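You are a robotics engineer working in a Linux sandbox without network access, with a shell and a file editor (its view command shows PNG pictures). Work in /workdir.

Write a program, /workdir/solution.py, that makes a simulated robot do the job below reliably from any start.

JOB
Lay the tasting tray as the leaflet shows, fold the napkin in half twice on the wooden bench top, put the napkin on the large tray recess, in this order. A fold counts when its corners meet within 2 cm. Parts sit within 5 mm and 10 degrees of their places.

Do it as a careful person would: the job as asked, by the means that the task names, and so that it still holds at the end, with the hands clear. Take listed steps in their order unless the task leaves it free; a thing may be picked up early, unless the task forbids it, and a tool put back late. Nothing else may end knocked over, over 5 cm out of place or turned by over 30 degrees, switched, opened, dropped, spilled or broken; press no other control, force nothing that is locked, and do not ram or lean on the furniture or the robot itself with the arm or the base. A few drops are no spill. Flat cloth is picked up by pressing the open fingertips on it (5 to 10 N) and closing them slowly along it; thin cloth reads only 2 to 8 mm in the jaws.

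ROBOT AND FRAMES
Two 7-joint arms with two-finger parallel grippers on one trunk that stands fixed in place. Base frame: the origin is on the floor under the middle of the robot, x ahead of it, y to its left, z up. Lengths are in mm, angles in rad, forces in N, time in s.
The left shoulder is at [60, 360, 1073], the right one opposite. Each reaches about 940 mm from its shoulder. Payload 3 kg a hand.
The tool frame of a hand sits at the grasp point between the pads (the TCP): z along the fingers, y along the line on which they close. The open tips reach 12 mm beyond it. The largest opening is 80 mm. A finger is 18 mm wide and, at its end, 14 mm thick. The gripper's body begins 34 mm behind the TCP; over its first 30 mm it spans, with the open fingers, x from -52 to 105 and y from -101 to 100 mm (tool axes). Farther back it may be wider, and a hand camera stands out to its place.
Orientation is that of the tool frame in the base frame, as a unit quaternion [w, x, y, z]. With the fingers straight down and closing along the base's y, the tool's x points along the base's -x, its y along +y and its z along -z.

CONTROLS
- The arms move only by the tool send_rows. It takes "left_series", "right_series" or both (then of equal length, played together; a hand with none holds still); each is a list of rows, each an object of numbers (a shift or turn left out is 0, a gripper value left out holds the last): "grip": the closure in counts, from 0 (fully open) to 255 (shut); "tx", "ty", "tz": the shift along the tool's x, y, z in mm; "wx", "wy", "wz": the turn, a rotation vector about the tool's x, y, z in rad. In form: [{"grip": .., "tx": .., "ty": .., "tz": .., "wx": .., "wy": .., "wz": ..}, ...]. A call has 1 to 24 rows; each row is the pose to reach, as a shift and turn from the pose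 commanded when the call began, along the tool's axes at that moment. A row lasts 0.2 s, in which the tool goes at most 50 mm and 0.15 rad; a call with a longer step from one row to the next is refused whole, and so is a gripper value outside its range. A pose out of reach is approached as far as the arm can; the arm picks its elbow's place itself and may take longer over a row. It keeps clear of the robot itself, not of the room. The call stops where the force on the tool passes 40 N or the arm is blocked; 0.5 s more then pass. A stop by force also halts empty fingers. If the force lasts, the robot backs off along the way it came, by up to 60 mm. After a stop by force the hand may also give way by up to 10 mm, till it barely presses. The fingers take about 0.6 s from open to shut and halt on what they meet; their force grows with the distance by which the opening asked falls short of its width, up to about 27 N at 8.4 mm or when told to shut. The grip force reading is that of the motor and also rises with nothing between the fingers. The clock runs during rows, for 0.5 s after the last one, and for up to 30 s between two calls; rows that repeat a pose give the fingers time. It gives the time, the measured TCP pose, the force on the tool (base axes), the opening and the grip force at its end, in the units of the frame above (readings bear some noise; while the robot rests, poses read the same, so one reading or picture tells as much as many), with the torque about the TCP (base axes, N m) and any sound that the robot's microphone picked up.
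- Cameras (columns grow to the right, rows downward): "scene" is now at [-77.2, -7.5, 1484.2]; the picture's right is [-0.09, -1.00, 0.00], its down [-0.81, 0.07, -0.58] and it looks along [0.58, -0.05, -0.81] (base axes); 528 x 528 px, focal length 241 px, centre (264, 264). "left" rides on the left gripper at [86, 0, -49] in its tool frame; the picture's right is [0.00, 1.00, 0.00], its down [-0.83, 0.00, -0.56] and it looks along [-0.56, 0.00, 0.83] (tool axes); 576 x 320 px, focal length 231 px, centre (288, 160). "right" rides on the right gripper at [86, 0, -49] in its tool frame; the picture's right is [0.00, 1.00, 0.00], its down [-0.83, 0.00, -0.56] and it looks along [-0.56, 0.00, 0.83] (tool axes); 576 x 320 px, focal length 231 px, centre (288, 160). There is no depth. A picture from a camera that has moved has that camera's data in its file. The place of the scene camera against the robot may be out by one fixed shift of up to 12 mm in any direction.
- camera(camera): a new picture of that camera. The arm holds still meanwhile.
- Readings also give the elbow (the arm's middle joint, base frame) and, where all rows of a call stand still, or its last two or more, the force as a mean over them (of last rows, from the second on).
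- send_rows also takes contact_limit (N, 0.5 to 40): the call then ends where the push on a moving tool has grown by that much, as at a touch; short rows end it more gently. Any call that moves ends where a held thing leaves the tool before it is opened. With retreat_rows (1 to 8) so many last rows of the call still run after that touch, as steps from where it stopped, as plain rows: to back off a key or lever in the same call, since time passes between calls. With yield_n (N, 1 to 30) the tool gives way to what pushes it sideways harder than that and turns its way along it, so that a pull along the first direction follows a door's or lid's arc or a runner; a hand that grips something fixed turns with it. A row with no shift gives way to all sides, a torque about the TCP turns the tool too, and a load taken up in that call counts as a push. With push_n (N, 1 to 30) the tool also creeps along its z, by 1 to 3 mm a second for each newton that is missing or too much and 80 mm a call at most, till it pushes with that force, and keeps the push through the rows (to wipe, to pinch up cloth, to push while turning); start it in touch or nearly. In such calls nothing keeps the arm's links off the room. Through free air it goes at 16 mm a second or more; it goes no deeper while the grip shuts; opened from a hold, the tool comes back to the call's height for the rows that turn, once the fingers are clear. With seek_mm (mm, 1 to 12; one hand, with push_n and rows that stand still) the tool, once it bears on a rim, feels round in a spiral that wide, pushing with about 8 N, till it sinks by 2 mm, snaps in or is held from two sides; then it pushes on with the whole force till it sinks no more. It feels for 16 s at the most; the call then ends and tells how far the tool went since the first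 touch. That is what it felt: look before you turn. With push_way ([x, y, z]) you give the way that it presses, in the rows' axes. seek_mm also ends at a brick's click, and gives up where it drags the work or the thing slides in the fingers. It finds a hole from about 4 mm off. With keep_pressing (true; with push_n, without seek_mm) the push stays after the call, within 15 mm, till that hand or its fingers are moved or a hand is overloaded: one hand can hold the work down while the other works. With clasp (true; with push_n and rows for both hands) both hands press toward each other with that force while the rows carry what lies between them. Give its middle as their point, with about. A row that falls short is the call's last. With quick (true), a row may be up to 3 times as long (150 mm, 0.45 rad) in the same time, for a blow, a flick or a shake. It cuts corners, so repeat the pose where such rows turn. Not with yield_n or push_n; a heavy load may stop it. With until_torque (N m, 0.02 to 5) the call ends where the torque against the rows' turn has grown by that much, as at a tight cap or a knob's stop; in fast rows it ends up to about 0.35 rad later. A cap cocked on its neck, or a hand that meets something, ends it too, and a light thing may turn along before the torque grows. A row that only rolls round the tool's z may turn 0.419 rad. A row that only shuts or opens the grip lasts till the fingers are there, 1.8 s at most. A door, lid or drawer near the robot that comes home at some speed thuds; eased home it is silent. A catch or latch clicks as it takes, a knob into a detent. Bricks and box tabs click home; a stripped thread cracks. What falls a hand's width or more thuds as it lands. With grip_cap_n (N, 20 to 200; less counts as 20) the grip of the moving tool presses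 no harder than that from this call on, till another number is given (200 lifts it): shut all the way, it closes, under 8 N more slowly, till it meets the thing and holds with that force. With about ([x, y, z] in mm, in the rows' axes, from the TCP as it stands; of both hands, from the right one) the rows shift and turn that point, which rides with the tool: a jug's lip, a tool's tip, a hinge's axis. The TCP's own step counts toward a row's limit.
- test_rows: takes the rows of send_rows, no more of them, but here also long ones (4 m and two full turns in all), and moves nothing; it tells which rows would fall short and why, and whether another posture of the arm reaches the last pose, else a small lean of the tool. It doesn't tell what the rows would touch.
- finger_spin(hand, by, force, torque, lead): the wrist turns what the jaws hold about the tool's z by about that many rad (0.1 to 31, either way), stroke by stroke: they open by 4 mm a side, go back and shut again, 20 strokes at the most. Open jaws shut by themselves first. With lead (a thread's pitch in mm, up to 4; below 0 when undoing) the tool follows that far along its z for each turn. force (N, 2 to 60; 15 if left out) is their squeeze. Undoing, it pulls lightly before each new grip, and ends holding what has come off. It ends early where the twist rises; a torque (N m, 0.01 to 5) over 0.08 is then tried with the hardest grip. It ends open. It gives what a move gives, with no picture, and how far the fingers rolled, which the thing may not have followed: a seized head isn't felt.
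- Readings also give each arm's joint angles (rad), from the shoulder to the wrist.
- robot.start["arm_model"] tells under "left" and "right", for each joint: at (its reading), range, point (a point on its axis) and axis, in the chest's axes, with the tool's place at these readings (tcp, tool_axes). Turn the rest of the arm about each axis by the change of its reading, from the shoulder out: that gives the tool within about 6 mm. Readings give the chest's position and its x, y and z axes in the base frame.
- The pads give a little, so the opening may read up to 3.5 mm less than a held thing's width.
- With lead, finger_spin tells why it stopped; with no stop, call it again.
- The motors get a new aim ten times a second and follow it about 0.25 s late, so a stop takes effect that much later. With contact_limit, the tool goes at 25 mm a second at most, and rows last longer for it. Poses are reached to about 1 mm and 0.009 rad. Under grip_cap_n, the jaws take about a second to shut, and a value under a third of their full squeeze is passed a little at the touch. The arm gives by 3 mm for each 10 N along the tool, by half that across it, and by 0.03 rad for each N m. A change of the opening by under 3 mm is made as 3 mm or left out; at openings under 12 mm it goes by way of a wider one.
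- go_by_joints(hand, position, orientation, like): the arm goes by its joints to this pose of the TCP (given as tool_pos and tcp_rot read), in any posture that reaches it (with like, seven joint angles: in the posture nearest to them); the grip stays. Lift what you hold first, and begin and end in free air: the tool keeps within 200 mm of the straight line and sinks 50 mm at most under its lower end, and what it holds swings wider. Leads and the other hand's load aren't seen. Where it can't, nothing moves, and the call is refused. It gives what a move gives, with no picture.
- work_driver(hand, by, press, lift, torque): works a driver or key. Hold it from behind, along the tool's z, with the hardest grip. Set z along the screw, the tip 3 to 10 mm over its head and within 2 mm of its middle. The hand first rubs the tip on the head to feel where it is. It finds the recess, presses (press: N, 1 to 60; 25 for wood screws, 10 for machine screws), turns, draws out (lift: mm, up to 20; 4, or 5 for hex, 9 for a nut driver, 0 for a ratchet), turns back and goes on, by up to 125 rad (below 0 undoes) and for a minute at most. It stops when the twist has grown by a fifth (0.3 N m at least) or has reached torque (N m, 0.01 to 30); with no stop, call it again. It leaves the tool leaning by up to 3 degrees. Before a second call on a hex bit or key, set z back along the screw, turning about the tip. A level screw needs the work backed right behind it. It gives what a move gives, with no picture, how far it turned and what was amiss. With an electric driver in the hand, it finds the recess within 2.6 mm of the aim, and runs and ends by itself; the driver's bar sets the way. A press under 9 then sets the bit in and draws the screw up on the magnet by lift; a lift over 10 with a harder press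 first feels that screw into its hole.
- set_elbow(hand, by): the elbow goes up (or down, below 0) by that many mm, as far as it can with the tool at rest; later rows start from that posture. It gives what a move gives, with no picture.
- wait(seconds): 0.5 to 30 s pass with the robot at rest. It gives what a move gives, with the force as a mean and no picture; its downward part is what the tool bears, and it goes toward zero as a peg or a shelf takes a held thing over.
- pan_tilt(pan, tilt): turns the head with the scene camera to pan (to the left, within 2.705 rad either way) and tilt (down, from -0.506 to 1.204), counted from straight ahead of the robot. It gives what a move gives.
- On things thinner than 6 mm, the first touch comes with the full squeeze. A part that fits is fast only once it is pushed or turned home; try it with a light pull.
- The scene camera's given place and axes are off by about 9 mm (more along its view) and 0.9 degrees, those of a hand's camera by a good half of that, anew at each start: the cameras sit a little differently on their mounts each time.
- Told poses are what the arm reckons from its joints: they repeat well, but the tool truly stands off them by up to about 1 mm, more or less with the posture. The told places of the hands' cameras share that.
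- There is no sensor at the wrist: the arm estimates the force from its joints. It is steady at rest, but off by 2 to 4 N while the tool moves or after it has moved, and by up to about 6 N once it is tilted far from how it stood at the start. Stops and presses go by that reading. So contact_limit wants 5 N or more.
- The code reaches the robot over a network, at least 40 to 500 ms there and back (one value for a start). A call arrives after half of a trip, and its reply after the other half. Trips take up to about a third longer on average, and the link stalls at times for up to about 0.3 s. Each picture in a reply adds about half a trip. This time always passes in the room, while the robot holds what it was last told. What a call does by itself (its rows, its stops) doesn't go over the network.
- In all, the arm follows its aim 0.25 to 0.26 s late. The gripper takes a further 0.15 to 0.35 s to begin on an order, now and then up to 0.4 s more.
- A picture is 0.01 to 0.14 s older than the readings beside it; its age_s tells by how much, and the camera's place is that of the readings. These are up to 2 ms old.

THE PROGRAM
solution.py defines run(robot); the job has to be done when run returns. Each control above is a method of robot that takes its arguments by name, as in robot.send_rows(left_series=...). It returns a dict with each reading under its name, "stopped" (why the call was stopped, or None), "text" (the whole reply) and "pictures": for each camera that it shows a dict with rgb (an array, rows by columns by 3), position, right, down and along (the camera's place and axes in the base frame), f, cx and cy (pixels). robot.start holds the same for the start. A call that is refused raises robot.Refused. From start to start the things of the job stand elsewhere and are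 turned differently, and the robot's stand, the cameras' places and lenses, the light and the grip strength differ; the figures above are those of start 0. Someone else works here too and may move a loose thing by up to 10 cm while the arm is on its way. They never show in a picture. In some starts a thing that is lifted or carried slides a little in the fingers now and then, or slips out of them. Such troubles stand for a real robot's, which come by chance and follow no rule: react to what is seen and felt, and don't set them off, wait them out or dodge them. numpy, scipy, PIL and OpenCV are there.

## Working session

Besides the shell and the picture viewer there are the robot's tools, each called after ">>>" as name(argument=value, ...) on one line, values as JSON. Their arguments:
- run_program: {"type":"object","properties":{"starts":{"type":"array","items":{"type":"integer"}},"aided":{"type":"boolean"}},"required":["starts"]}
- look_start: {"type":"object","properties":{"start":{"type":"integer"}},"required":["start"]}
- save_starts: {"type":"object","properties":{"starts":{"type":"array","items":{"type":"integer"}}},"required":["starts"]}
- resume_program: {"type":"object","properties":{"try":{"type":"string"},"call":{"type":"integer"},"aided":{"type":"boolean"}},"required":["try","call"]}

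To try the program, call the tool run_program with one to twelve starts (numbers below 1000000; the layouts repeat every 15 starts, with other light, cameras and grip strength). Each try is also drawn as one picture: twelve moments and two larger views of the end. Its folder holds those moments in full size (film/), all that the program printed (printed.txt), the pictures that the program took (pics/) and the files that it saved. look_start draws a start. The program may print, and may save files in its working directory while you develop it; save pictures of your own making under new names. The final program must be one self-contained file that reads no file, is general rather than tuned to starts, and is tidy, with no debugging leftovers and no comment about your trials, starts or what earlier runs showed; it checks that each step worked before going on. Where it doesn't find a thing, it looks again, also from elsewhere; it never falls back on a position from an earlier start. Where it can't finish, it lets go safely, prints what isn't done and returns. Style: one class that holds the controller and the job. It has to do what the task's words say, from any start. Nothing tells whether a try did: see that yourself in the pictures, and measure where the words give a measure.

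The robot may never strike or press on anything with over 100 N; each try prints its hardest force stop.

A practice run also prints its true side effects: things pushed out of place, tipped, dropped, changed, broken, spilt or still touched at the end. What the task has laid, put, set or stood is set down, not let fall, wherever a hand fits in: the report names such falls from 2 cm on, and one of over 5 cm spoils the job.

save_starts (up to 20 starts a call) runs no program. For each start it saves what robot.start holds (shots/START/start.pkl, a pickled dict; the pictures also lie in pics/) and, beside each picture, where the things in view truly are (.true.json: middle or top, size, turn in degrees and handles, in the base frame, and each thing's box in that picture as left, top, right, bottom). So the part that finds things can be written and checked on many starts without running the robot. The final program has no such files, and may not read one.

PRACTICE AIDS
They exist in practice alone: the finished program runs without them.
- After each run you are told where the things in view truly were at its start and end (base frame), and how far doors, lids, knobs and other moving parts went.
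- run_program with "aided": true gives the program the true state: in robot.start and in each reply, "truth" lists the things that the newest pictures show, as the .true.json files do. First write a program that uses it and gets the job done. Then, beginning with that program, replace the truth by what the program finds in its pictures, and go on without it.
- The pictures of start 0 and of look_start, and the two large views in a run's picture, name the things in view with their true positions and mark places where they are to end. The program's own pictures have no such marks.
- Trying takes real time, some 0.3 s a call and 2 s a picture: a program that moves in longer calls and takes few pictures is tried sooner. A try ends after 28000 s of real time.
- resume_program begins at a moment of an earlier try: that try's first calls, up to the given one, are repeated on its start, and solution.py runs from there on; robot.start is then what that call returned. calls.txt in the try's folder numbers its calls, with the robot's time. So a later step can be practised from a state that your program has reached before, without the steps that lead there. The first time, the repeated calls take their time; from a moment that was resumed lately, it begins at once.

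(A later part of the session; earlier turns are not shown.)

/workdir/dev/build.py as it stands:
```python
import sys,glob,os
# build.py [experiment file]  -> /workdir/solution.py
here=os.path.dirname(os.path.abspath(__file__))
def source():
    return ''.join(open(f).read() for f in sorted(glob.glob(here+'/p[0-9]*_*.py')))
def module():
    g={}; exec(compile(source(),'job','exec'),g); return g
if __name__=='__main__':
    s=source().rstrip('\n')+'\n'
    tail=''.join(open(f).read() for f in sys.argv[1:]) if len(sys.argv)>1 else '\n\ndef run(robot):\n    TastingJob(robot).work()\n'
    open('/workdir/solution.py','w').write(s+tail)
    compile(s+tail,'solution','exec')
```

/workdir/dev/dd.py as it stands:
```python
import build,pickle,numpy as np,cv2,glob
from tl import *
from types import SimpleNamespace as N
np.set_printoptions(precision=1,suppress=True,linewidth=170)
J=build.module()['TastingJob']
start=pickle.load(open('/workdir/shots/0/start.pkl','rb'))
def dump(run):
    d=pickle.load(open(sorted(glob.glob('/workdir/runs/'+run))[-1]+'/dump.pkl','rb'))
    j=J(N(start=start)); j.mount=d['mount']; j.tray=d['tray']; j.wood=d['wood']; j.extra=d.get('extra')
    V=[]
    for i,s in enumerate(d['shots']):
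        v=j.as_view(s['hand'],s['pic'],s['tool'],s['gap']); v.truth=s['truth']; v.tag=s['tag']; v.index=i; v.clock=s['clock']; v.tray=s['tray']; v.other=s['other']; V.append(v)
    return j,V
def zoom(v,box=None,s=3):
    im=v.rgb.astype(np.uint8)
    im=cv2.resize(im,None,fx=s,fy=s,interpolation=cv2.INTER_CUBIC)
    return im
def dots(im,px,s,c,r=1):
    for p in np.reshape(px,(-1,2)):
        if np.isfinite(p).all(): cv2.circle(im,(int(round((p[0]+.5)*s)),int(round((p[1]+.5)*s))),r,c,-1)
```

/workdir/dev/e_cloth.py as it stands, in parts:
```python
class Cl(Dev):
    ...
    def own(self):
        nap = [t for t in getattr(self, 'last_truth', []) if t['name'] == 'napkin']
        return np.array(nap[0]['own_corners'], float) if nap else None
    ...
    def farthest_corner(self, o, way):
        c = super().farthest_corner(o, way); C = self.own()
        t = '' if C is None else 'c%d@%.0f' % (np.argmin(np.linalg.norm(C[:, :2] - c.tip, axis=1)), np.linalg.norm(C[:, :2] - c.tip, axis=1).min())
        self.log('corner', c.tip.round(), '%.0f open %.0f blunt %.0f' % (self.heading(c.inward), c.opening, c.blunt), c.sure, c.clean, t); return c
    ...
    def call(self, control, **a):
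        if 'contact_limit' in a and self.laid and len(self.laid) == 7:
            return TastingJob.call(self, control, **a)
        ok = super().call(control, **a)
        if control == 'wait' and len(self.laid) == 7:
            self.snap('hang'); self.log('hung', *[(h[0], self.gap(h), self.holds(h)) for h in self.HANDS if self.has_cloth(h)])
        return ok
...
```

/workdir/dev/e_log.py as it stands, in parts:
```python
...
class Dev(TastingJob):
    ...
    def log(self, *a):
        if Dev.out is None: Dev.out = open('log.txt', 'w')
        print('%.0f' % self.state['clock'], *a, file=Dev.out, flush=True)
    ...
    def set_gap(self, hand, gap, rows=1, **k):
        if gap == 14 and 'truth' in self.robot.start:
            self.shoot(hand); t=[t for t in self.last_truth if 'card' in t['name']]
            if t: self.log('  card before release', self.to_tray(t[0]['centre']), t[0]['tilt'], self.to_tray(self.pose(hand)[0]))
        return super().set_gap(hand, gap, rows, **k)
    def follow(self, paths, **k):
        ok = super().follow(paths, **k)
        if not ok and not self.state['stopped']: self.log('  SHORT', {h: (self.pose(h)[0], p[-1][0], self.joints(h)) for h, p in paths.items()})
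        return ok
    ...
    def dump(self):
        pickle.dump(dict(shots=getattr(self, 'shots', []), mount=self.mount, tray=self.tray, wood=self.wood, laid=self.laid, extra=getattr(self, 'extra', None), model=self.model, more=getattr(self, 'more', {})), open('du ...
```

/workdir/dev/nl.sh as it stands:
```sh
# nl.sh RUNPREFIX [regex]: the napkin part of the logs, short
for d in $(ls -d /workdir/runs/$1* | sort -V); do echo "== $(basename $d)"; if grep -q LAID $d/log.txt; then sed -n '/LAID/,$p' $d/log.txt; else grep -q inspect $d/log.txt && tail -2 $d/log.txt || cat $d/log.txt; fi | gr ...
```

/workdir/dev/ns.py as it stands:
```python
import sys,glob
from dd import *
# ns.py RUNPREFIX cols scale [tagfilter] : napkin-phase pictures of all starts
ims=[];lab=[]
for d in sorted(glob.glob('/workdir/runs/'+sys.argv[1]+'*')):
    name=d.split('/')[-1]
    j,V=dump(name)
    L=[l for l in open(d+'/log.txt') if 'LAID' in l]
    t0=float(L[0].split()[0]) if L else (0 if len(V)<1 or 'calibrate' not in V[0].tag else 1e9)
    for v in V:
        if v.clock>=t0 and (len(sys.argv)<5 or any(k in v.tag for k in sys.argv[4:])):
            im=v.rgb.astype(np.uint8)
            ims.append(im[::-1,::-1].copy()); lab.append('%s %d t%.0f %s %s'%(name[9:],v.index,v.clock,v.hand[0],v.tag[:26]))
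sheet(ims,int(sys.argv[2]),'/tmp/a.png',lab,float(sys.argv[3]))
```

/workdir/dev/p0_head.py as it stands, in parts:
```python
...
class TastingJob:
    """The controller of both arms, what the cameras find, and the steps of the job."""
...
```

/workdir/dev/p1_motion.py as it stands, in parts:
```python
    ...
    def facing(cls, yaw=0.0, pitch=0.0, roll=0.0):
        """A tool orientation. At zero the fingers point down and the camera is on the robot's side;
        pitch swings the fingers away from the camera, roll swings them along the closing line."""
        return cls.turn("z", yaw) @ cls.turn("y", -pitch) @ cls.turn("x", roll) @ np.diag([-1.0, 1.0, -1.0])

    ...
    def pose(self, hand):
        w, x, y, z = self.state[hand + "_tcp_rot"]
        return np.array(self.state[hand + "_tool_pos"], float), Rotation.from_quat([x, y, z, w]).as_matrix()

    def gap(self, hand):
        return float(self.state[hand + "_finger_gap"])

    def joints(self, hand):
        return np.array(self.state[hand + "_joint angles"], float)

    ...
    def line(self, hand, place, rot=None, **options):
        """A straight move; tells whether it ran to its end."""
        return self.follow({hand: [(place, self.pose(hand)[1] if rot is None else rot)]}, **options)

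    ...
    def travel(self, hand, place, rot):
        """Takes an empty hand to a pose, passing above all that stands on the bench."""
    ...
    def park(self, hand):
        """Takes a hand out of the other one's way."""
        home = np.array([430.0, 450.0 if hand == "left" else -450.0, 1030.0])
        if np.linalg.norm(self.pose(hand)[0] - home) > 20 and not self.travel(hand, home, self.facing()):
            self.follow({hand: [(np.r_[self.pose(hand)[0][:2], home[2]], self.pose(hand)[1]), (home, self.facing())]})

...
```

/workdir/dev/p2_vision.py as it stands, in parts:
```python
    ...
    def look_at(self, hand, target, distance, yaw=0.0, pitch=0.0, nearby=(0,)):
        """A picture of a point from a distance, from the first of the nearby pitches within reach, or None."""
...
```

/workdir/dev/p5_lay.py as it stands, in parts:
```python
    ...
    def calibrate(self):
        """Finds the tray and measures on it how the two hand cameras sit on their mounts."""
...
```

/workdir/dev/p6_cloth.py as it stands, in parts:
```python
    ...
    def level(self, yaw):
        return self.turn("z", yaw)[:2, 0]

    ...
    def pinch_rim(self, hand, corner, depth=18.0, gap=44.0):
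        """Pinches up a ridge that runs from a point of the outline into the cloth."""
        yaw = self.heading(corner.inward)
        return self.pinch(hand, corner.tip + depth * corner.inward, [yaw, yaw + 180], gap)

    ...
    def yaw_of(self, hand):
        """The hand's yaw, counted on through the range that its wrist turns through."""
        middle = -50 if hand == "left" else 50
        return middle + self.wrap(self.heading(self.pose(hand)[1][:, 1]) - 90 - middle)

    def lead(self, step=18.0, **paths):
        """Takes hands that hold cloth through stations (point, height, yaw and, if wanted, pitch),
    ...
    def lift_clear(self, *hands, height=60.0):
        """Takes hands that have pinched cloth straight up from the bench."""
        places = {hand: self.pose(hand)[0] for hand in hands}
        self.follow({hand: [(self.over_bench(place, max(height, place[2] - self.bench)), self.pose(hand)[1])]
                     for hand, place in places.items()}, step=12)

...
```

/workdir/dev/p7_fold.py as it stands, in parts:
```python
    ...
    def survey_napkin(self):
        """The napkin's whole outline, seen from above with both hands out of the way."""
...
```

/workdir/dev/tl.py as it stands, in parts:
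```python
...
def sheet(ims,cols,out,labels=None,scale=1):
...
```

>>> resume_program(try="020_start5", call=282, aided=true)

```text
start 5: the program ran to its end; ended at 883 s after 218 calls; force stops 1, the hardest at 40 N; side effects: tas napkin is still touched; picture: runs/021_start5/film.png
truly, at the start (base frame, mm): tasting tray middle [815.0, -287.0, 747.0], turned -87.0 degrees; flavour card middle [618.0, 69.0, 773.0], turned -102.0 degrees; iced petit four middle [654.0, -252.0, 763.0], turned 78.0 degrees; iced petit four middle [626.0, -328.0, 764.0], turned -173.0 degrees; iced petit four middle [673.0, 92.0, 757.0], turned 168.0 degrees; iced petit four middle [585.0, -136.0, 762.0], turned -9.0 degrees; cake fork middle [563.0, -325.0, 746.0], turned 177.0 degrees; cake fork middle [659.0, -440.0, 746.0], turned 4.0 degrees; napkin middle [812.0, 108.0, 758.0], its own corners [[796.0, 202.0, 742.0], [768.0, 112.0, 741.0], [843.0, -27.0, 741.0], [853.0, 147.0, 745.0]], 27% lying open; wooden bench top top [874.0, 270.0, 740.0], turned -90.0 degrees; large tray recess top [811.0, -185.0, 749.0], turned -87.0 degrees; clothes peg middle [642.0, 295.0, 748.0], turned -10.0 degrees
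truly, at the end (base frame, mm): tasting tray middle [815.0, -287.0, 747.0], turned -87.0 degrees; napkin middle [826.0, 56.0, 755.0], its own corners [[918.0, 157.0, 745.0], [729.0, -61.0, 794.0], [640.0, 80.0, 745.0], [886.0, 171.0, 741.0]], 51% lying open; large tray recess top [810.0, -185.0, 749.0], turned -87.0 degrees; sample plate middle [620.0, -187.0, 743.0], turned -87.0 degrees; leaflet middle [1057.0, -94.0, 873.0], turned -88.0 degrees; clothes peg middle [642.0, 295.0, 748.0], turned -10.0 degrees; teal t-shirt middle [818.0, 540.0, 742.0], its own corners (two of the hem, then the upper outer ends) [[587.0, 707.0, 742.0], [587.0, 374.0, 742.0], [933.0, 288.0, 743.0], [933.0, 792.0, 743.0]], the middle of its top edge [1021.0, 540.0, 742.0], 100% lying open
```

>>> resume_program(try="020_start13", call=302, aided=true)

```text
start 13: the program ran to its end; ended at 772 s after 150 calls; force stops 0; side effects: none; picture: runs/022_start13/film.png
truly, at the start (base frame, mm): tasting tray middle [823.0, -244.0, 747.0], turned -87.0 degrees; flavour card middle [622.0, 136.0, 773.0], turned -87.0 degrees; iced petit four middle [598.0, -51.0, 763.0], turned 70.0 degrees; iced petit four middle [684.0, 110.0, 758.0], turned -48.0 degrees; iced petit four middle [650.0, -261.0, 763.0], turned 79.0 degrees; iced petit four middle [647.0, -119.0, 763.0], turned -26.0 degrees; cake fork middle [560.0, -189.0, 746.0], turned 180.0 degrees; cake fork middle [610.0, -376.0, 746.0], turned 153.0 degrees; napkin middle [808.0, 211.0, 757.0], its own corners [[813.0, 298.0, 742.0], [771.0, 222.0, 741.0], [844.0, 76.0, 741.0], [897.0, 252.0, 741.0]], 26% lying open; wooden bench top top [874.0, 320.0, 740.0], turned -90.0 degrees; large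 tray recess top [817.0, -142.0, 749.0], turned -87.0 degrees; sample plate middle [627.0, -145.0, 743.0], turned -90.0 degrees; clothes peg middle [642.0, 345.0, 748.0], turned -10.0 degrees
truly, at the end (base frame, mm): tasting tray middle [823.0, -244.0, 747.0], turned -87.0 degrees; flavour card middle [908.0, -340.0, 782.0], turned -86.0 degrees; iced petit four middle [839.0, -286.0, 766.0], turned -177.0 degrees; iced petit four middle [842.0, -352.0, 767.0], turned -177.0 degrees; iced petit four middle [768.0, -291.0, 766.0], turned -177.0 degrees; iced petit four middle [772.0, -357.0, 766.0], turned -177.0 degrees; cake fork middle [810.0, -405.0, 755.0], turned -87.0 degrees; cake fork middle [813.0, -438.0, 755.0], turned -86.0 degrees; napkin middle [802.0, 165.0, 761.0], its own corners [[778.0, 211.0, 784.0], [803.0, 188.0, 749.0], [765.0, 147.0, 741.0], [707.0, 175.0, 760.0]], 17% lying open; wooden bench top top [874.0, 320.0, 740.0], turned -90.0 degrees; large tray recess top [817.0, -142.0, 749.0], turned -87.0 degrees; clothes peg middle [642.0, 345.0, 748.0], turned -10.0 degrees; sample plate middle [627.0, -145.0, 743.0], turned -90.0 degrees; teal t-shirt middle [819.0, 590.0, 742.0], its own corners (two of the hem, then the upper outer ends) [[587.0, 756.0, 742.0], [587.0, 423.0, 742.0], [933.0, 337.0, 743.0], [933.0, 842.0, 743.0]], the middle of its top edge [1021.0, 590.0, 742.0], 100% lying open
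```

```bash
cd /workdir/dev; ls ../runs | tail -3; bash nl.sh 02[12] . 150
```

```text
020_start9
021_start5
022_start13
== 021_start5
441 LAID
448 corner [788. 232.] -98 open 94 blunt 2 True True c0@32
448 corner [752. 207.] -23 open 128 blunt 1 True False c0@44
448 corner [752. 207.] -23 open 128 blunt 1 True False c0@44
464 pinch l True [811. 164. 755.] y-162 p0 gap 8.5 c0@37 c3@45
473 hung ('l',5.0,'c0@110 c3@153')
482 hangs [-0. 0. -268.] [[-3.0,-65.0,-281.0],[-10.0,-52.0,-197.0]]
496 corner [683. -7.] 69 open 43 blunt 12 True False c2@5
508 STOP row 4 (right hand): F passed its limit z [(753.6,[-0.2,0.0,0.2])]
508 pinch r False [691. 11. 754.] y69 p0 gap 37.8 c2@25 c1@65
508 NOTE the pinch at the napkin's first corner caught nothing
534 corner [758. 169.] -45 open 101 blunt 1 True True c3@31
534 corner [714. 118.] -10 open 81 blunt 3 True True c0@13
534 corner [714. 118.] -10 open 81 blunt 3 True True c0@13
552 pinch l True [825. 99. 758.] y-12 p8 gap 7.0 c1@40 c3@71
561 hung ('l',2.7,'c1@74 c3@88')
573 hangs [7. -1. -161.] [[-28.0,-31.0,-170.0],[4.0,50.0,-146.0]]
586 corner [631. 79.] 42 open 48 blunt 21 True False c2@20
589 SHORT {'right': (([591.3, 29.1,848.2]),([644.6, 91.2,802.4]),([0.6, 0.6, 0. , 2. , 0. , 0.3,-0.1]))}
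589 pinch r False [591. 29. 848.] y41 p16 gap 44.0 c2@107 c0@165
589 NOTE the pinch at the napkin's first corner caught nothing
591 SHORT {'right': (([591.6, 29. ,851.3]),([591.3, 29.2,898.1]),([0.6, 0.5, 0. , 2. , 0. , 0.3,-0.1]))}
592 SHORT {'right': (([591.5, 29. ,851.2]),([591.6, 29. ,874.9]),([0.6, 0.5, 0. , 2. , 0. , 0.3,-0.1]))}
613 corner [753. 259.] -57 open 106 blunt 4 True True c0@72
613 corner [732. 146.] 10 open 120 blunt 1 True False c1@8
613 corner [732. 146.] 10 open 120 blunt 1 True False c1@8
630 pinch l True [761. 242. 753.] y-53 p0 gap 6.2 c0@46 c3@62
639 hung ('l',2.2,'c0@61 c1@210')
645 hangs [-3. 0. -306.] [[-22.0,-73.0,-351.0],[47.0,0.0,-271.0]]
660 corner [636. -35.] 59 open 45 blunt 13 True False c2@7
678 pinch r True [646. -19. 759.] y59 p-0 gap 1.4 c2@15 c1@127
685 hung ('l',2.2,'c0@63 c1@204') ('r',1.4,'c2@13 c1@143')
702 corner [666. 114.] -17 open 126 blunt 2 True False c3@18
719 pinch l False [684. 108. 754.] y-17 p0 gap 0.0 c3@15 c1@82
719 NOTE the pinch at the napkin's second corner caught nothing
748 corner [710. 185.] -70 open 129 blunt 4 True False c0@95
748 corner [637. 63.] 4 open 99 blunt 1 True True c1@11
748 corner [637. 63.] 4 open 98 blunt 2 True True c1@12
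769 pinch l True [730. 12. 754.] y106 p0 gap 8.7 c2@49 c3@54
780 hung ('l',2.1,'c3@70 c2@174')
786 hangs [-31. 3. -311.] [[-51.0,-49.0,-317.0],[-44.0,19.0,-290.0]]
801 corner [662. 32.] 43 open 69 blunt 7 True False c1@20
814 pinch r True [676. 44. 755.] y43 p0 gap 9.1 c1@16 c0@79
823 hung ('l',2.1,'c3@71 c2@186') ('r',9.2,'c1@28 c2@269')
844 corner [630. 77.] 10 open 126 blunt 0 True False c0@25
855 pinch l True [649. 79. 754.] y10 p0 gap 2.2 c0@34 c2@97
866 hung ('l',2.2,'c0@38 c3@216') ('r',2.5,'c1@29 c2@271')
883 SHORT {'left': (([930.2,163.3,859.3]),([919.1,141.3,852.8]),([0.2, 1.2, 0. , 1. ,-0.3,-0. ,-1. ])),'right': (([741.8,-58.3,820.7]),([751.4,-40.9,8
883 Traceback (most recent call last):
 File "solution.py",line 1842,in run
 j.first_fold()
 ~~~~~~~~~~~~^^
 File "solution.py",line 1705,in first_fold
<run_path>.TastingJob.Trouble: the napkin could not be spread
== 022_start13
478 LAID
484 corner [771. 330.] -65 open 98 blunt 6 True True c0@53
484 corner [756. 212.] 3 open 160 blunt inf True False c1@18
484 corner [753. 291.] -17 open 149 blunt inf True False c0@60
500 pinch l True [882. 174. 755.] y5 p22 gap 1.9 c3@65 c2@106
509 hung ('l',1.9,'c3@79 c2@227')
515 hangs [-16. 1. -354.] [[-10.0,80.0,-346.0],[72.0,-28.0,-266.0]]
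529 corner [653. 206.] 33 open 132 blunt 2 True False c1@14
534 SHORT {'right': (([652.5,182.3,850.5]),([666.4,215. ,803.5]),([0.7, 1. , 0. , 1.1,-0. , 0.8, 0.2]))}
534 pinch r False [652. 182. 850.] y34 p10 gap 43.9 c1@114 c0@189
534 NOTE the pinch at the napkin's first corner caught nothing
537 SHORT {'right': (([652.5,182.1,851.6]),([652.7,182.2,900.6]),([0.7, 1. , 0. , 1.1,-0. , 0.8, 0.2]))}
537 SHORT {'right': (([652.5,182.1,851.5]),([652.5,182.1,873. ]),([0.7, 1. , 0. , 1.1,-0. , 0.8, 0.2]))}
559 corner [810. 296.] -110 open 99 blunt 4 True True c1@90
559 corner [722. 169.] 35 open 124 blunt 0 True False c3@56
559 corner [711. 235.] -4 open 141 blunt inf True False c1@27
577 pinch l True [742. 266. 755.] y-62 p0 gap 5.0 c1@31 c3@87
586 hung ('l',4.3,'c1@69 c3@103')
598 NOTE the napkin is not seen to hang from the fingers
625 corner [778. 216.] -65 open 81 blunt 1 True True c1@35
625 corner [721. 165.] -29 open 84 blunt 4 True True c2@64
625 corner [721. 165.] -29 open 84 blunt 5 True True c2@64
642 pinch l True [737. 154. 754.] y-26 p0 gap 5.0 c2@34 c1@58
651 hung ('l',4.6,'c2@40 c0@95')
659 hangs [28. -2. -206.] [[2.0,-75.0,-226.0],[-4.0,-14.0,-123.0]]
673 corner [658. 64.] 31 open 83 blunt 5 True True c3@6
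677 SHORT {'right': (([605.3, 68. ,872. ]),([673.1, 73.6,801.3]),([0.6, 0.6, 0. , 1.7,-0. , 0.7,-0. ]))}
677 pinch r False [605. 68. 872.] y39 p4 gap 43.9 c3@136 c0@173
677 NOTE the pinch at the napkin's first corner caught nothing
679 SHORT {'right': (([605.1, 67.9,876.4]),([605.3, 67.8,921.9]),([0.6, 0.6, 0. , 1.7,-0. , 0.7,-0. ]))}
698 corner [783. 215.] -74 open 116 blunt 2 True False c2@43
698 corner [711. 132.] -9 open 78 blunt 5 True True c0@2
698 corner [711. 133.] -9 open 78 blunt 5 True True c0@1
713 pinch l True [731. 129. 753.] y-10 p0 gap 2.2 c0@15 c3@41
722 hung ('l',2.2,'c0@14 c3@198')
728 hangs [55. -5. -316.] [[23.0,13.0,-283.0],[8.0,15.0,-252.0]]
743 corner [598. 122.] 10 open 96 blunt 3 True True c2@56
748 SHORT {'right': (([615.6,119.8,843.9]),([615.8,125.7,801.3]),([0.7, 0.9,-0. , 1.4, 0. , 0.9, 0.4]))}
748 pinch r False [616. 120. 844.] y14 p-1 gap 43.9 c2@111 c1@124
748 NOTE the pinch at the napkin's first corner caught nothing
772 Traceback (most recent call last):
 File "solution.py",line 1842,in run
 j.first_fold()
 ~~~~~~~~~~~~^^
 File "solution.py",line 1705,in first_fold
<run_path>.TastingJob.Trouble: the napkin could not be spread
```

```bash
cd /workdir/dev; python3 ns.py 02[12] 3 0.9 lowest_point
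```

```text
(no output)
```

View /tmp/a.png

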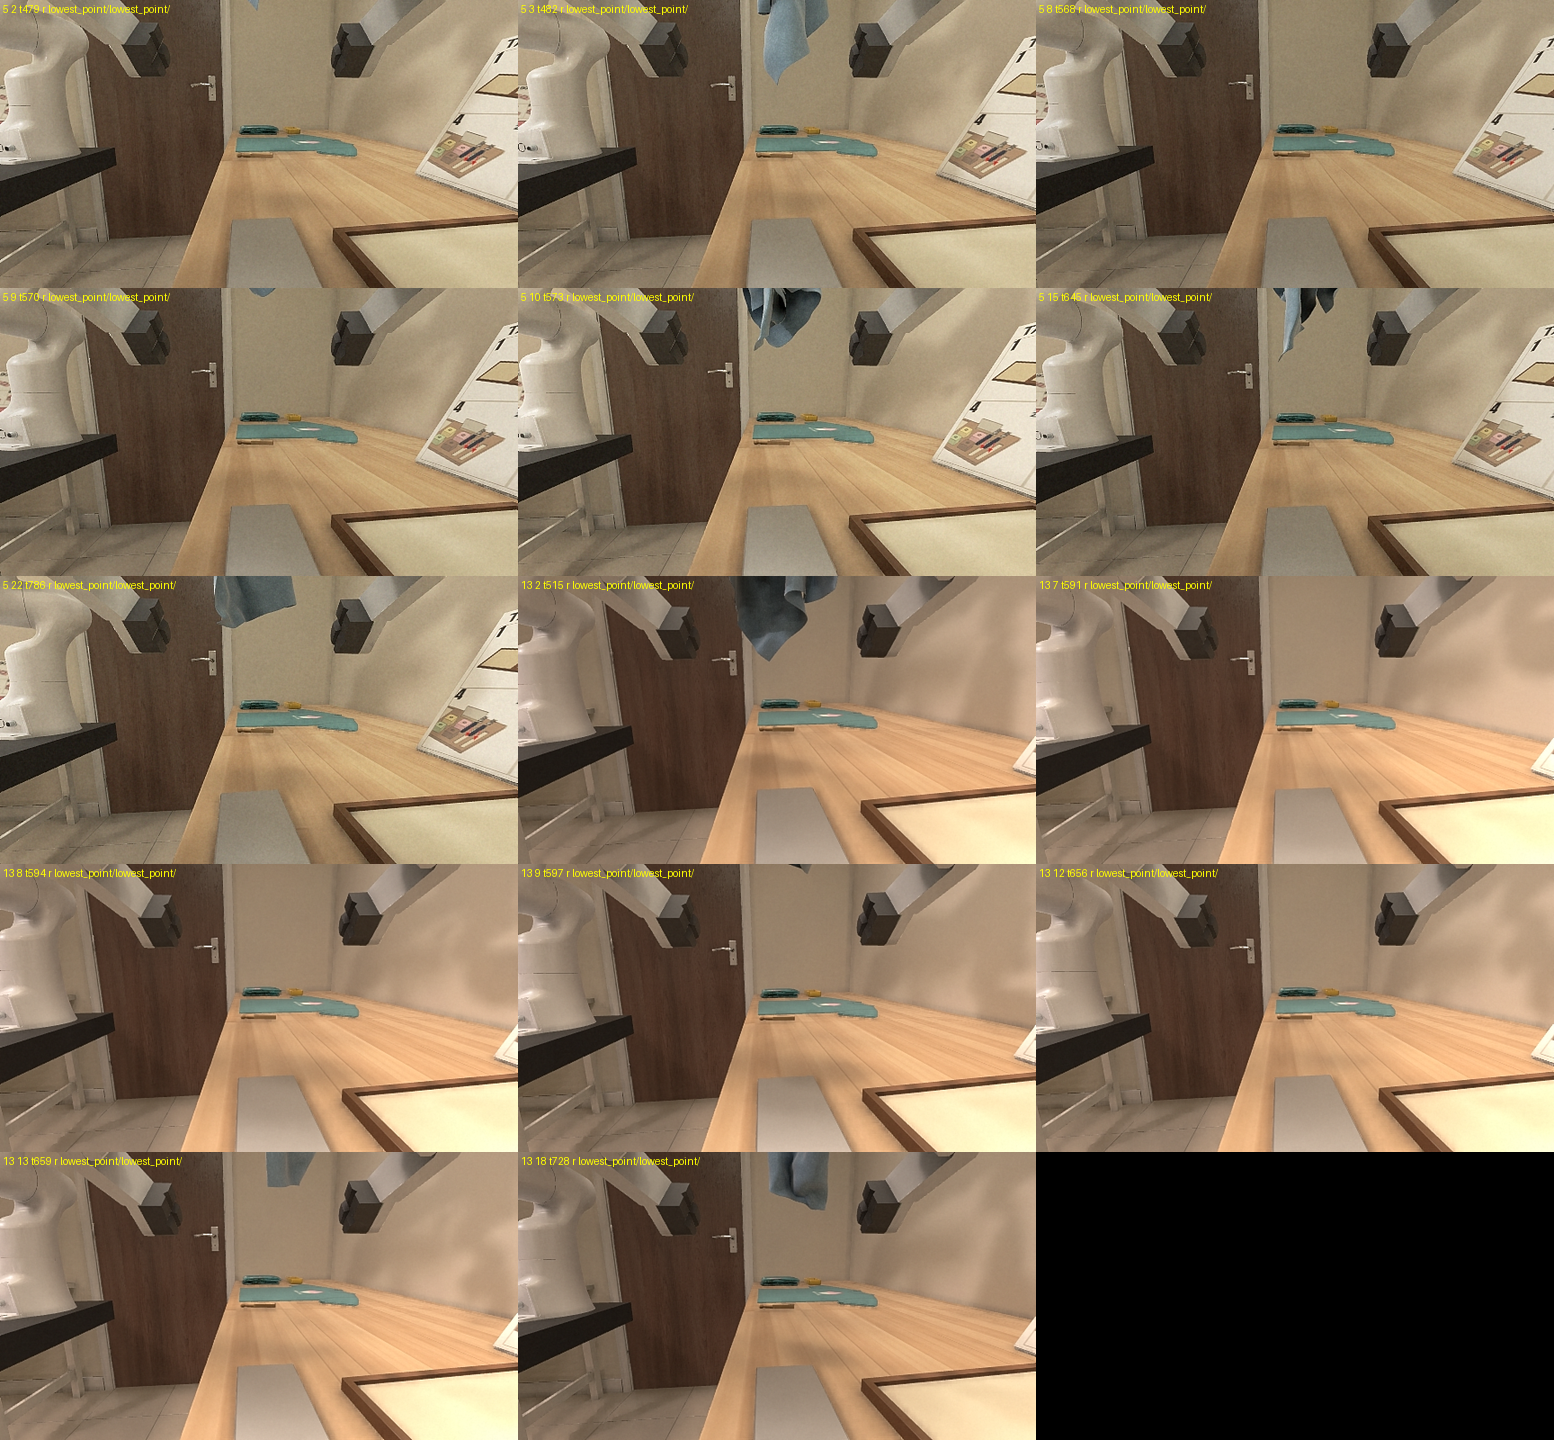

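```bash
cd /workdir/dev; cat > e_8.py <<'E'


def run(robot):
    j = Cl(robot)
    try:
        j.calibrate()
        j.log('LAID'); j.laid = {k: None for k in range(7)}
        o = j.survey_napkin()
        c = j.farthest_corner(o, [0, -1])
        j.pinch_rim('left', c)
        j.lift_clear('left')
        j.lead(25, left=[(o.points.mean(0), 420, j.yaw_of('left')), ([620, 230], 560, -90)])
        j.set_gap('right', 80)
        def see(tag):
            j.robot.wait(seconds=1.5)
            top = j.pose('left')[0]
            v = j.look_at('right', top - [0, 0, 230], 400, 80, 52, (0, -6, -12, -20))
            C = j.own()
            j.log('MARK', tag, j.gap('left'), np.linalg.norm(C - top, axis=1).round(), (C - top)[:, 2].round())
        def shake(rows):
            t = j.state['clock']
            j.call('send_rows', left_series=rows, quick=True)
        see('plain')
        shake([{'tz': z} for z in [-60, 60] * 6 + [0, 0]]); see('vertical')
        shake([{'ty': z} for z in [-70, 70] * 6 + [0, 0]]); see('side fast')
        shake([{'tx': z} for z in [-50, -100, 0, 100, 100, 0, -100, -100, 0, 100, 100, 0, -100, -50, 0, 0]]); see('side slow')
        shake([{'tz': z} for z in [-70, -140, 0, 140, 0, -140, 0, 140, 0, -140, 0, 140, 0, -140, -70, 0, 0]]); see('vertical big')
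    except Exception:
        j.log(traceback.format_exc())
    j.dump()
E
python3 build.py e_log.py e_cloth.py e_8.py
```

```text
(no output)
```

>>> run_program(starts=[1,5,8,13], aided=true)

```text
start 1: the program ran to its end; ended at 119 s after 52 calls; force stops 0; side effects: tas napkin is still touched; picture: runs/023_start1/film.png
truly, at the start (base frame, mm): tasting tray middle [841.0, -161.0, 747.0], turned -91.0 degrees; flavour card middle [689.0, 194.0, 773.0], turned -77.0 degrees; iced petit four middle [628.0, -146.0, 763.0], turned 91.0 degrees; iced petit four middle [603.0, 19.0, 761.0], turned -89.0 degrees; iced petit four middle [671.0, -231.0, 763.0], turned 85.0 degrees; iced petit four middle [628.0, -49.0, 763.0], turned 78.0 degrees; cake fork middle [594.0, -339.0, 746.0], turned 163.0 degrees; cake fork middle [692.0, -365.0, 746.0], turned 1.0 degrees; napkin middle [769.0, 231.0, 757.0], its own corners [[746.0, 321.0, 742.0], [732.0, 242.0, 749.0], [831.0, 117.0, 741.0], [781.0, 278.0, 761.0]], 25% lying open; wooden bench top top [874.0, 370.0, 740.0], turned -90.0 degrees; large tray recess top [843.0, -59.0, 749.0], turned -91.0 degrees; clothes peg middle [642.0, 395.0, 748.0], turned -10.0 degrees; sample plate middle [654.0, -90.0, 743.0], turned -91.0 degrees
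truly, at the end (base frame, mm): tasting tray middle [841.0, -161.0, 747.0], turned -91.0 degrees; flavour card middle [689.0, 194.0, 773.0], turned -77.0 degrees; iced petit four middle [628.0, -146.0, 763.0], turned 91.0 degrees; iced petit four middle [603.0, 19.0, 761.0], turned -89.0 degrees; iced petit four middle [671.0, -231.0, 763.0], turned 85.0 degrees; iced petit four middle [628.0, -49.0, 763.0], turned 78.0 degrees; cake fork middle [594.0, -339.0, 746.0], turned 163.0 degrees; cake fork middle [692.0, -365.0, 746.0], turned 1.0 degrees; napkin middle [621.0, 255.0, 1229.0], its own corners [[644.0, 267.0, 1035.0], [575.0, 262.0, 1131.0], [631.0, 217.0, 1352.0], [585.0, 226.0, 1172.0]], 9% lying open; wooden bench top top [874.0, 370.0, 740.0], turned -90.0 degrees; large tray recess top [843.0, -59.0, 749.0], turned -91.0 degrees

start 5: the program ran to its end; ended at 40 s after 25 calls; force stops 0; side effects: none; picture: runs/023_start5/film.png
truly, at the start (base frame, mm): tasting tray middle [815.0, -287.0, 747.0], turned -87.0 degrees; flavour card middle [618.0, 69.0, 773.0], turned -102.0 degrees; iced petit four middle [654.0, -252.0, 763.0], turned 78.0 degrees; iced petit four middle [626.0, -328.0, 764.0], turned -173.0 degrees; iced petit four middle [673.0, 92.0, 757.0], turned 168.0 degrees; iced petit four middle [585.0, -136.0, 762.0], turned -9.0 degrees; cake fork middle [563.0, -325.0, 746.0], turned 177.0 degrees; cake fork middle [659.0, -440.0, 746.0], turned 4.0 degrees; napkin middle [812.0, 108.0, 758.0], its own corners [[796.0, 202.0, 742.0], [768.0, 112.0, 741.0], [843.0, -27.0, 741.0], [853.0, 147.0, 745.0]], 27% lying open; wooden bench top top [874.0, 270.0, 740.0], turned -90.0 degrees; large tray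 recess top [811.0, -185.0, 749.0], turned -87.0 degrees; clothes peg middle [642.0, 295.0, 748.0], turned -10.0 degrees
truly, at the end (base frame, mm): tasting tray middle [815.0, -287.0, 747.0], turned -87.0 degrees; flavour card middle [618.0, 69.0, 773.0], turned -102.0 degrees; iced petit four middle [654.0, -252.0, 763.0], turned 78.0 degrees; iced petit four middle [626.0, -328.0, 764.0], turned -173.0 degrees; iced petit four middle [673.0, 92.0, 757.0], turned 168.0 degrees; iced petit four middle [585.0, -136.0, 762.0], turned -9.0 degrees; cake fork middle [563.0, -325.0, 746.0], turned 177.0 degrees; cake fork middle [659.0, -440.0, 746.0], turned 4.0 degrees; napkin middle [812.0, 108.0, 758.0], its own corners [[796.0, 202.0, 742.0], [768.0, 112.0, 741.0], [843.0, -27.0, 741.0], [853.0, 147.0, 745.0]], 27% lying open; wooden bench top top [874.0, 270.0, 740.0], turned -90.0 degrees; large tray recess top [811.0, -185.0, 749.0], turned -87.0 degrees; sample plate middle [627.0, -195.0, 743.0], turned -90.0 degrees

start 8: the program ran to its end; ended at 43 s after 25 calls; force stops 0; side effects: none; picture: runs/023_start8/film.png
truly, at the start (base frame, mm): tasting tray middle [808.0, -216.0, 747.0], turned -89.0 degrees; flavour card middle [621.0, 129.0, 773.0], turned -114.0 degrees; iced petit four middle [597.0, 26.0, 763.0], turned -76.0 degrees; iced petit four middle [692.0, 211.0, 758.0], turned -57.0 degrees; iced petit four middle [608.0, -232.0, 763.0], turned 130.0 degrees; iced petit four middle [617.0, -125.0, 763.0], turned -164.0 degrees; cake fork middle [601.0, -367.0, 746.0], turned 8.0 degrees; cake fork middle [655.0, -343.0, 746.0], turned -1.0 degrees; napkin middle [818.0, 253.0, 755.0], its own corners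 [[824.0, 341.0, 742.0], [795.0, 259.0, 741.0], [839.0, 111.0, 742.0], [912.0, 281.0, 741.0]], 26% lying open; wooden bench top top [874.0, 370.0, 740.0], turned -90.0 degrees; large tray recess top [806.0, -114.0, 749.0], turned -89.0 degrees; clothes peg middle [642.0, 395.0, 748.0], turned -10.0 degrees; sample plate middle [624.0, -100.0, 743.0], turned -87.0 degrees
truly, at the end (base frame, mm): tasting tray middle [808.0, -216.0, 747.0], turned -89.0 degrees; flavour card middle [621.0, 129.0, 773.0], turned -114.0 degrees; iced petit four middle [597.0, 26.0, 763.0], turned -76.0 degrees; iced petit four middle [692.0, 211.0, 758.0], turned -57.0 degrees; iced petit four middle [608.0, -232.0, 763.0], turned 130.0 degrees; iced petit four middle [617.0, -125.0, 763.0], turned -164.0 degrees; cake fork middle [601.0, -367.0, 746.0], turned 8.0 degrees; cake fork middle [655.0, -343.0, 746.0], turned -1.0 degrees; napkin middle [818.0, 253.0, 755.0], its own corners [[824.0, 341.0, 742.0], [795.0, 259.0, 741.0], [839.0, 111.0, 742.0], [912.0, 281.0, 741.0]], 26% lying open; wooden bench top top [874.0, 370.0, 740.0], turned -90.0 degrees; large tray recess top [806.0, -114.0, 749.0], turned -89.0 degrees

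start 13: the program ran to its end; ended at 37 s after 25 calls; force stops 0; side effects: none; picture: runs/023_start13/film.png
truly, at the start (base frame, mm): tasting tray middle [823.0, -244.0, 747.0], turned -87.0 degrees; flavour card middle [622.0, 136.0, 773.0], turned -87.0 degrees; iced petit four middle [598.0, -51.0, 763.0], turned 70.0 degrees; iced petit four middle [684.0, 110.0, 758.0], turned -48.0 degrees; iced petit four middle [650.0, -261.0, 763.0], turned 79.0 degrees; iced petit four middle [647.0, -119.0, 763.0], turned -26.0 degrees; cake fork middle [560.0, -189.0, 746.0], turned 180.0 degrees; cake fork middle [610.0, -376.0, 746.0], turned 153.0 degrees; napkin middle [808.0, 211.0, 757.0], its own corners [[813.0, 298.0, 742.0], [771.0, 222.0, 741.0], [844.0, 76.0, 741.0], [897.0, 252.0, 741.0]], 26% lying open; wooden bench top top [874.0, 320.0, 740.0], turned -90.0 degrees; large tray recess top [817.0, -142.0, 749.0], turned -87.0 degrees; sample plate middle [627.0, -145.0, 743.0], turned -90.0 degrees; clothes peg middle [642.0, 345.0, 748.0], turned -10.0 degrees
truly, at the end (base frame, mm): tasting tray middle [823.0, -244.0, 747.0], turned -87.0 degrees; flavour card middle [622.0, 136.0, 773.0], turned -87.0 degrees; iced petit four middle [598.0, -51.0, 763.0], turned 70.0 degrees; iced petit four middle [684.0, 110.0, 758.0], turned -48.0 degrees; iced petit four middle [650.0, -261.0, 763.0], turned 79.0 degrees; iced petit four middle [647.0, -119.0, 763.0], turned -26.0 degrees; cake fork middle [560.0, -189.0, 746.0], turned 180.0 degrees; cake fork middle [610.0, -376.0, 746.0], turned 153.0 degrees; napkin middle [808.0, 211.0, 757.0], its own corners [[813.0, 298.0, 742.0], [771.0, 222.0, 741.0], [844.0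, 76.0, 741.0], [897.0, 252.0, 741.0]], 26% lying open; wooden bench top top [874.0, 320.0, 740.0], turned -90.0 degrees; large tray recess top [817.0, -142.0, 749.0], turned -87.0 degrees
```

```bash
cd /workdir/dev; bash nl.sh 023 "pinch|MARK|STOP|SHORT|Error|Trouble" 150; python3 - <<'E'
from dd import *
import glob
ims=[];lab=[]
for d in sorted(glob.glob('/workdir/runs/023*')):
    j,V=dump(d.split('/')[-1])
    for v in V:
        if v.tag.startswith('see'): ims.append(v.rgb[::-1,::-1][:,170:406].astype(np.uint8).copy()); lab.append(d[-7:])
sheet(ims,5,'/tmp/a.png',lab,1)
E
```

```text
== 023_start1
60 pinch l True [824. 100. 755.] y-75 p8 gap 6.8 c2@21 c1@168
77 MARK plain 2.2 [365. 269. 52. 230.] [-358. -263. -50. -228.]
88 MARK vertical 2.2 [364. 269. 52. 229.] [-358. -264. -49. -228.]
103 MARK side fast 2.2 [363. 266. 50. 228.] [-357. -263. -48. -228.]
111 MARK side slow 2.2 [364. 271. 49. 228.] [-362. -266. -45. -225.]
118 MARK vertical big 2.2 [365. 271. 48. 228.] [-362. -266. -45. -225.]
== 023_start5
34 pinch l False [688. 140. 1030.] y0 p-15 gap 79.9 c1@301 c0@314
<run_path>.TastingJob.Trouble: the napkin slipped out of the fingers
== 023_start8
35 pinch l False [692. 212. 1030.] y0 p-15 gap 80.1 c1@310 c2@339
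<run_path>.TastingJob.Trouble: the napkin slipped out of the fingers
== 023_start13
31 pinch l False [688. 184. 1030.] y0 p-15 gap 79.9 c1@303 c0@334
<run_path>.TastingJob.Trouble: the napkin slipped out of the fingers
```

View /tmp/a.png

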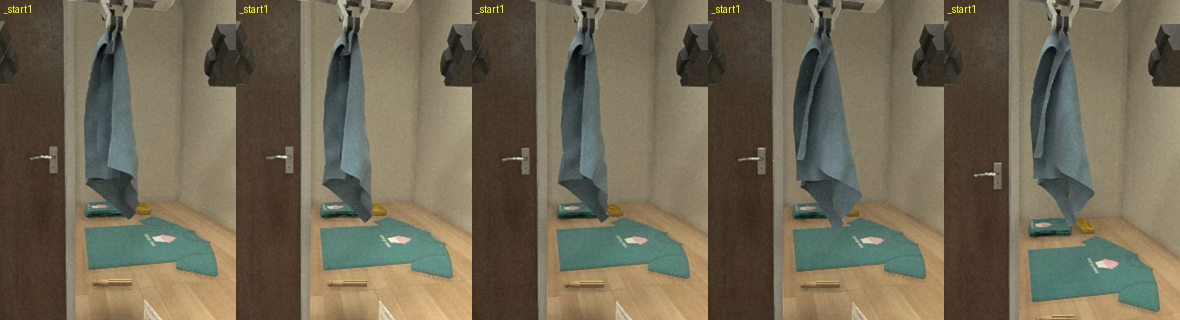

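```bash
cd /workdir/dev; cat > e_9.py <<'E'


def run(robot):
    j = Cl(robot); j.tray = np.array([820., -200, 748.7, 0]); out = []
    try:
        def trial(mid, head, splay, pitch, dz=0):
            mid = np.array(mid, float); v = np.r_[j.level(head + 90), 0]; m = np.r_[mid, 850]
            RL, RR = j.facing(head - splay[0], pitch[0]), j.facing(head + splay[1], pitch[1])
            j.park('right')
            if not j.travel('left', m + 62 * v + [0, 0, dz], RL): j.log('no left', head, splay, pitch); return
            if not j.travel('right', m - 260 * v, RR): j.log('no right', head, splay, pitch); return
            TastingJob.follow(j, {'right': [(m - 150 * v, RR), (m + 10 * v, RR)]}, step=15)
            a, b = j.pose('left'), j.pose('right')
            j.log('MARK', head, splay, pitch, dz, 'span %.0f' % ((a[0] - b[0]) @ v), 'off', (b[0] - m - ((b[0] - m) @ v) * v).round(), 'turn %.0f' % np.degrees(Rotation.from_matrix(b[1].T @ RR).magnitude()), 'Lmoved %.0f' % np.linalg.norm(a[0] - m - 62 * v - [0, 0, dz]))
            if len(out) == 0: j.log(j.state['text'][:600])
            out.append((j.joints('left'), j.joints('right'), a, b))
            j.line('right', m - 260 * v, RR)
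        for h in j.HANDS: j.set_gap(h, 3)
        for p in [(0, 0), (12, 12), (22, 22), (35, 35), (0, 40)]: trial((680, 130), -10, (90, 90), p)
        for p in [(0, 0), (20, 20)]: trial((680, 130), -10, (45, 45), p)
        trial((680, 130), -10, (45, 90), (15, 50)); trial((680, 130), -10, (90, 45), (50, 15), 40)
        trial((680, 130), -10, (-90, -90), (-30, -30))
        for h in (65, 45, 20, -40):
            for p in [(22, 22), (40, 22)]: trial((670, 110), h, (90, 90), p)
        trial((780, -130), 0, (90, 90), (22, 22))
    except Exception:
        j.log(traceback.format_exc())
    j.extra = out
    j.dump()
E
python3 build.py e_log.py e_cloth.py e_9.py
```

```text
(no output)
```

>>> run_program(starts=[5])

```text
start 5: the program ran to its end; ended at 265 s after 115 calls; force stops 2, the hardest at 49 N; side effects: none; picture: runs/024_start5/film.png
truly, at the start (base frame, mm): tasting tray middle [815.0, -287.0, 747.0], turned -87.0 degrees; flavour card middle [618.0, 69.0, 773.0], turned -102.0 degrees; iced petit four middle [654.0, -252.0, 763.0], turned 78.0 degrees; iced petit four middle [626.0, -328.0, 764.0], turned -173.0 degrees; iced petit four middle [673.0, 92.0, 757.0], turned 168.0 degrees; iced petit four middle [585.0, -136.0, 762.0], turned -9.0 degrees; cake fork middle [563.0, -325.0, 746.0], turned 177.0 degrees; cake fork middle [659.0, -440.0, 746.0], turned 4.0 degrees; napkin middle [812.0, 108.0, 758.0], its own corners [[796.0, 202.0, 742.0], [768.0, 112.0, 741.0], [843.0, -27.0, 741.0], [853.0, 147.0, 745.0]], 27% lying open; wooden bench top top [874.0, 270.0, 740.0], turned -90.0 degrees; large tray recess top [811.0, -185.0, 749.0], turned -87.0 degrees; clothes peg middle [642.0, 295.0, 748.0],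 turned -10.0 degrees
truly, at the end (base frame, mm): tasting tray middle [815.0, -287.0, 747.0], turned -87.0 degrees; flavour card middle [618.0, 69.0, 773.0], turned -102.0 degrees; iced petit four middle [654.0, -252.0, 763.0], turned 78.0 degrees; iced petit four middle [626.0, -328.0, 764.0], turned -173.0 degrees; iced petit four middle [673.0, 92.0, 757.0], turned 168.0 degrees; iced petit four middle [585.0, -136.0, 762.0], turned -9.0 degrees; cake fork middle [563.0, -325.0, 746.0], turned 177.0 degrees; cake fork middle [659.0, -440.0, 746.0], turned 4.0 degrees; napkin middle [812.0, 108.0, 758.0], its own corners [[796.0, 202.0, 742.0], [768.0, 112.0, 741.0], [843.0, -27.0, 741.0], [853.0, 147.0, 745.0]], 27% lying open; wooden bench top top [874.0, 270.0, 740.0], turned -90.0 degrees; large tray recess top [811.0, -185.0, 749.0], turned -87.0 degrees; sample plate middle [627.0, -195.0, 743.0], turned -90.0 degrees; leaflet middle [1057.0, -94.0, 873.0], turned -88.0 degrees; clothes peg middle [642.0, 295.0, 748.0], turned -10.0 degrees
```

```bash
cd /workdir/dev; cut -c1-200 ../runs/024*/log.txt | grep -v "^left_\|^right_\|^chest\|^head"
```

```text
18 MARK -10 (90, 90) (0, 0) 0 span 125 off [-1.  0. -1.] turn 0 Lmoved 1
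18 clock: 17.7
34 MARK -10 (90, 90) (12, 12) 0 span 79 off [ 2. -0. -1.] turn 2 Lmoved 13
36   SHORT {'right': (array([ 632.1, -118.5,  858.2]), array([ 634.9, -126.1,  850. ]), array([-0.6,  0.8,  1. ,  2. , -0.8,  0.7, -0.5]))}
49 MARK -10 (90, 90) (22, 22) 0 span 60 off [ 2. -0. -1.] turn 1 Lmoved 5
65 MARK -10 (90, 90) (35, 35) 0 span 52 off [ 1. -0.  0.] turn 0 Lmoved 0
84 MARK -10 (90, 90) (0, 40) 0 span 61 off [ 0. -0. -0.] turn 1 Lmoved 5
100 MARK -10 (45, 45) (0, 0) 0 span 154 off [ 3. -0. -1.] turn 4 Lmoved 15
102   SHORT {'right': (array([ 623.4, -114.9,  857.4]), array([ 634.9, -126.1,  850. ]), array([-0.5,  0.8,  1. ,  1.9, -0.9,  1. ,  0.4]))}
114   STOP row 18 (right hand): F passed its limit z [(850.4, [-0.3, -1.4, 0.7])]
114 MARK -10 (45, 45) (20, 20) 0 span 126 off [ 4. -1.  0.] turn 6 Lmoved 22
131 MARK -10 (45, 90) (15, 50) 0 span 51 off [ 0. -0.  1.] turn 0 Lmoved 0
149 MARK -10 (90, 45) (50, 15) 40 span 52 off [ 0. -0. -1.] turn 0 Lmoved 1
170   STOP row 19 (right hand): F passed its limit z [(853.4, [-1.0, 1.1, -1.4])]
170 MARK -10 (-90, -90) (-30, -30) 0 span 97 off [ 8. -1.  3.] turn 7 Lmoved 23
180 no right 65 (90, 90) (22, 22)
182 no right 65 (90, 90) (40, 22)
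184 no right 45 (90, 90) (22, 22)
185 no right 45 (90, 90) (40, 22)
196 MARK 20 (90, 90) (22, 22) 0 span 61 off [ 2.  1. -1.] turn 1 Lmoved 4
215 MARK 20 (90, 90) (40, 22) 0 span 53 off [ 0.  0. -1.] turn 0 Lmoved 1
232 MARK -40 (90, 90) (22, 22) 0 span 59 off [-1.  0. -2.] turn 0 Lmoved 5
246 MARK -40 (90, 90) (40, 22) 0 span 53 off [ 1. -0. -0.] turn 0 Lmoved 1
263 MARK 0 (90, 90) (22, 22) 0 span 61 off [2. 0. 0.] turn 1 Lmoved 4
```

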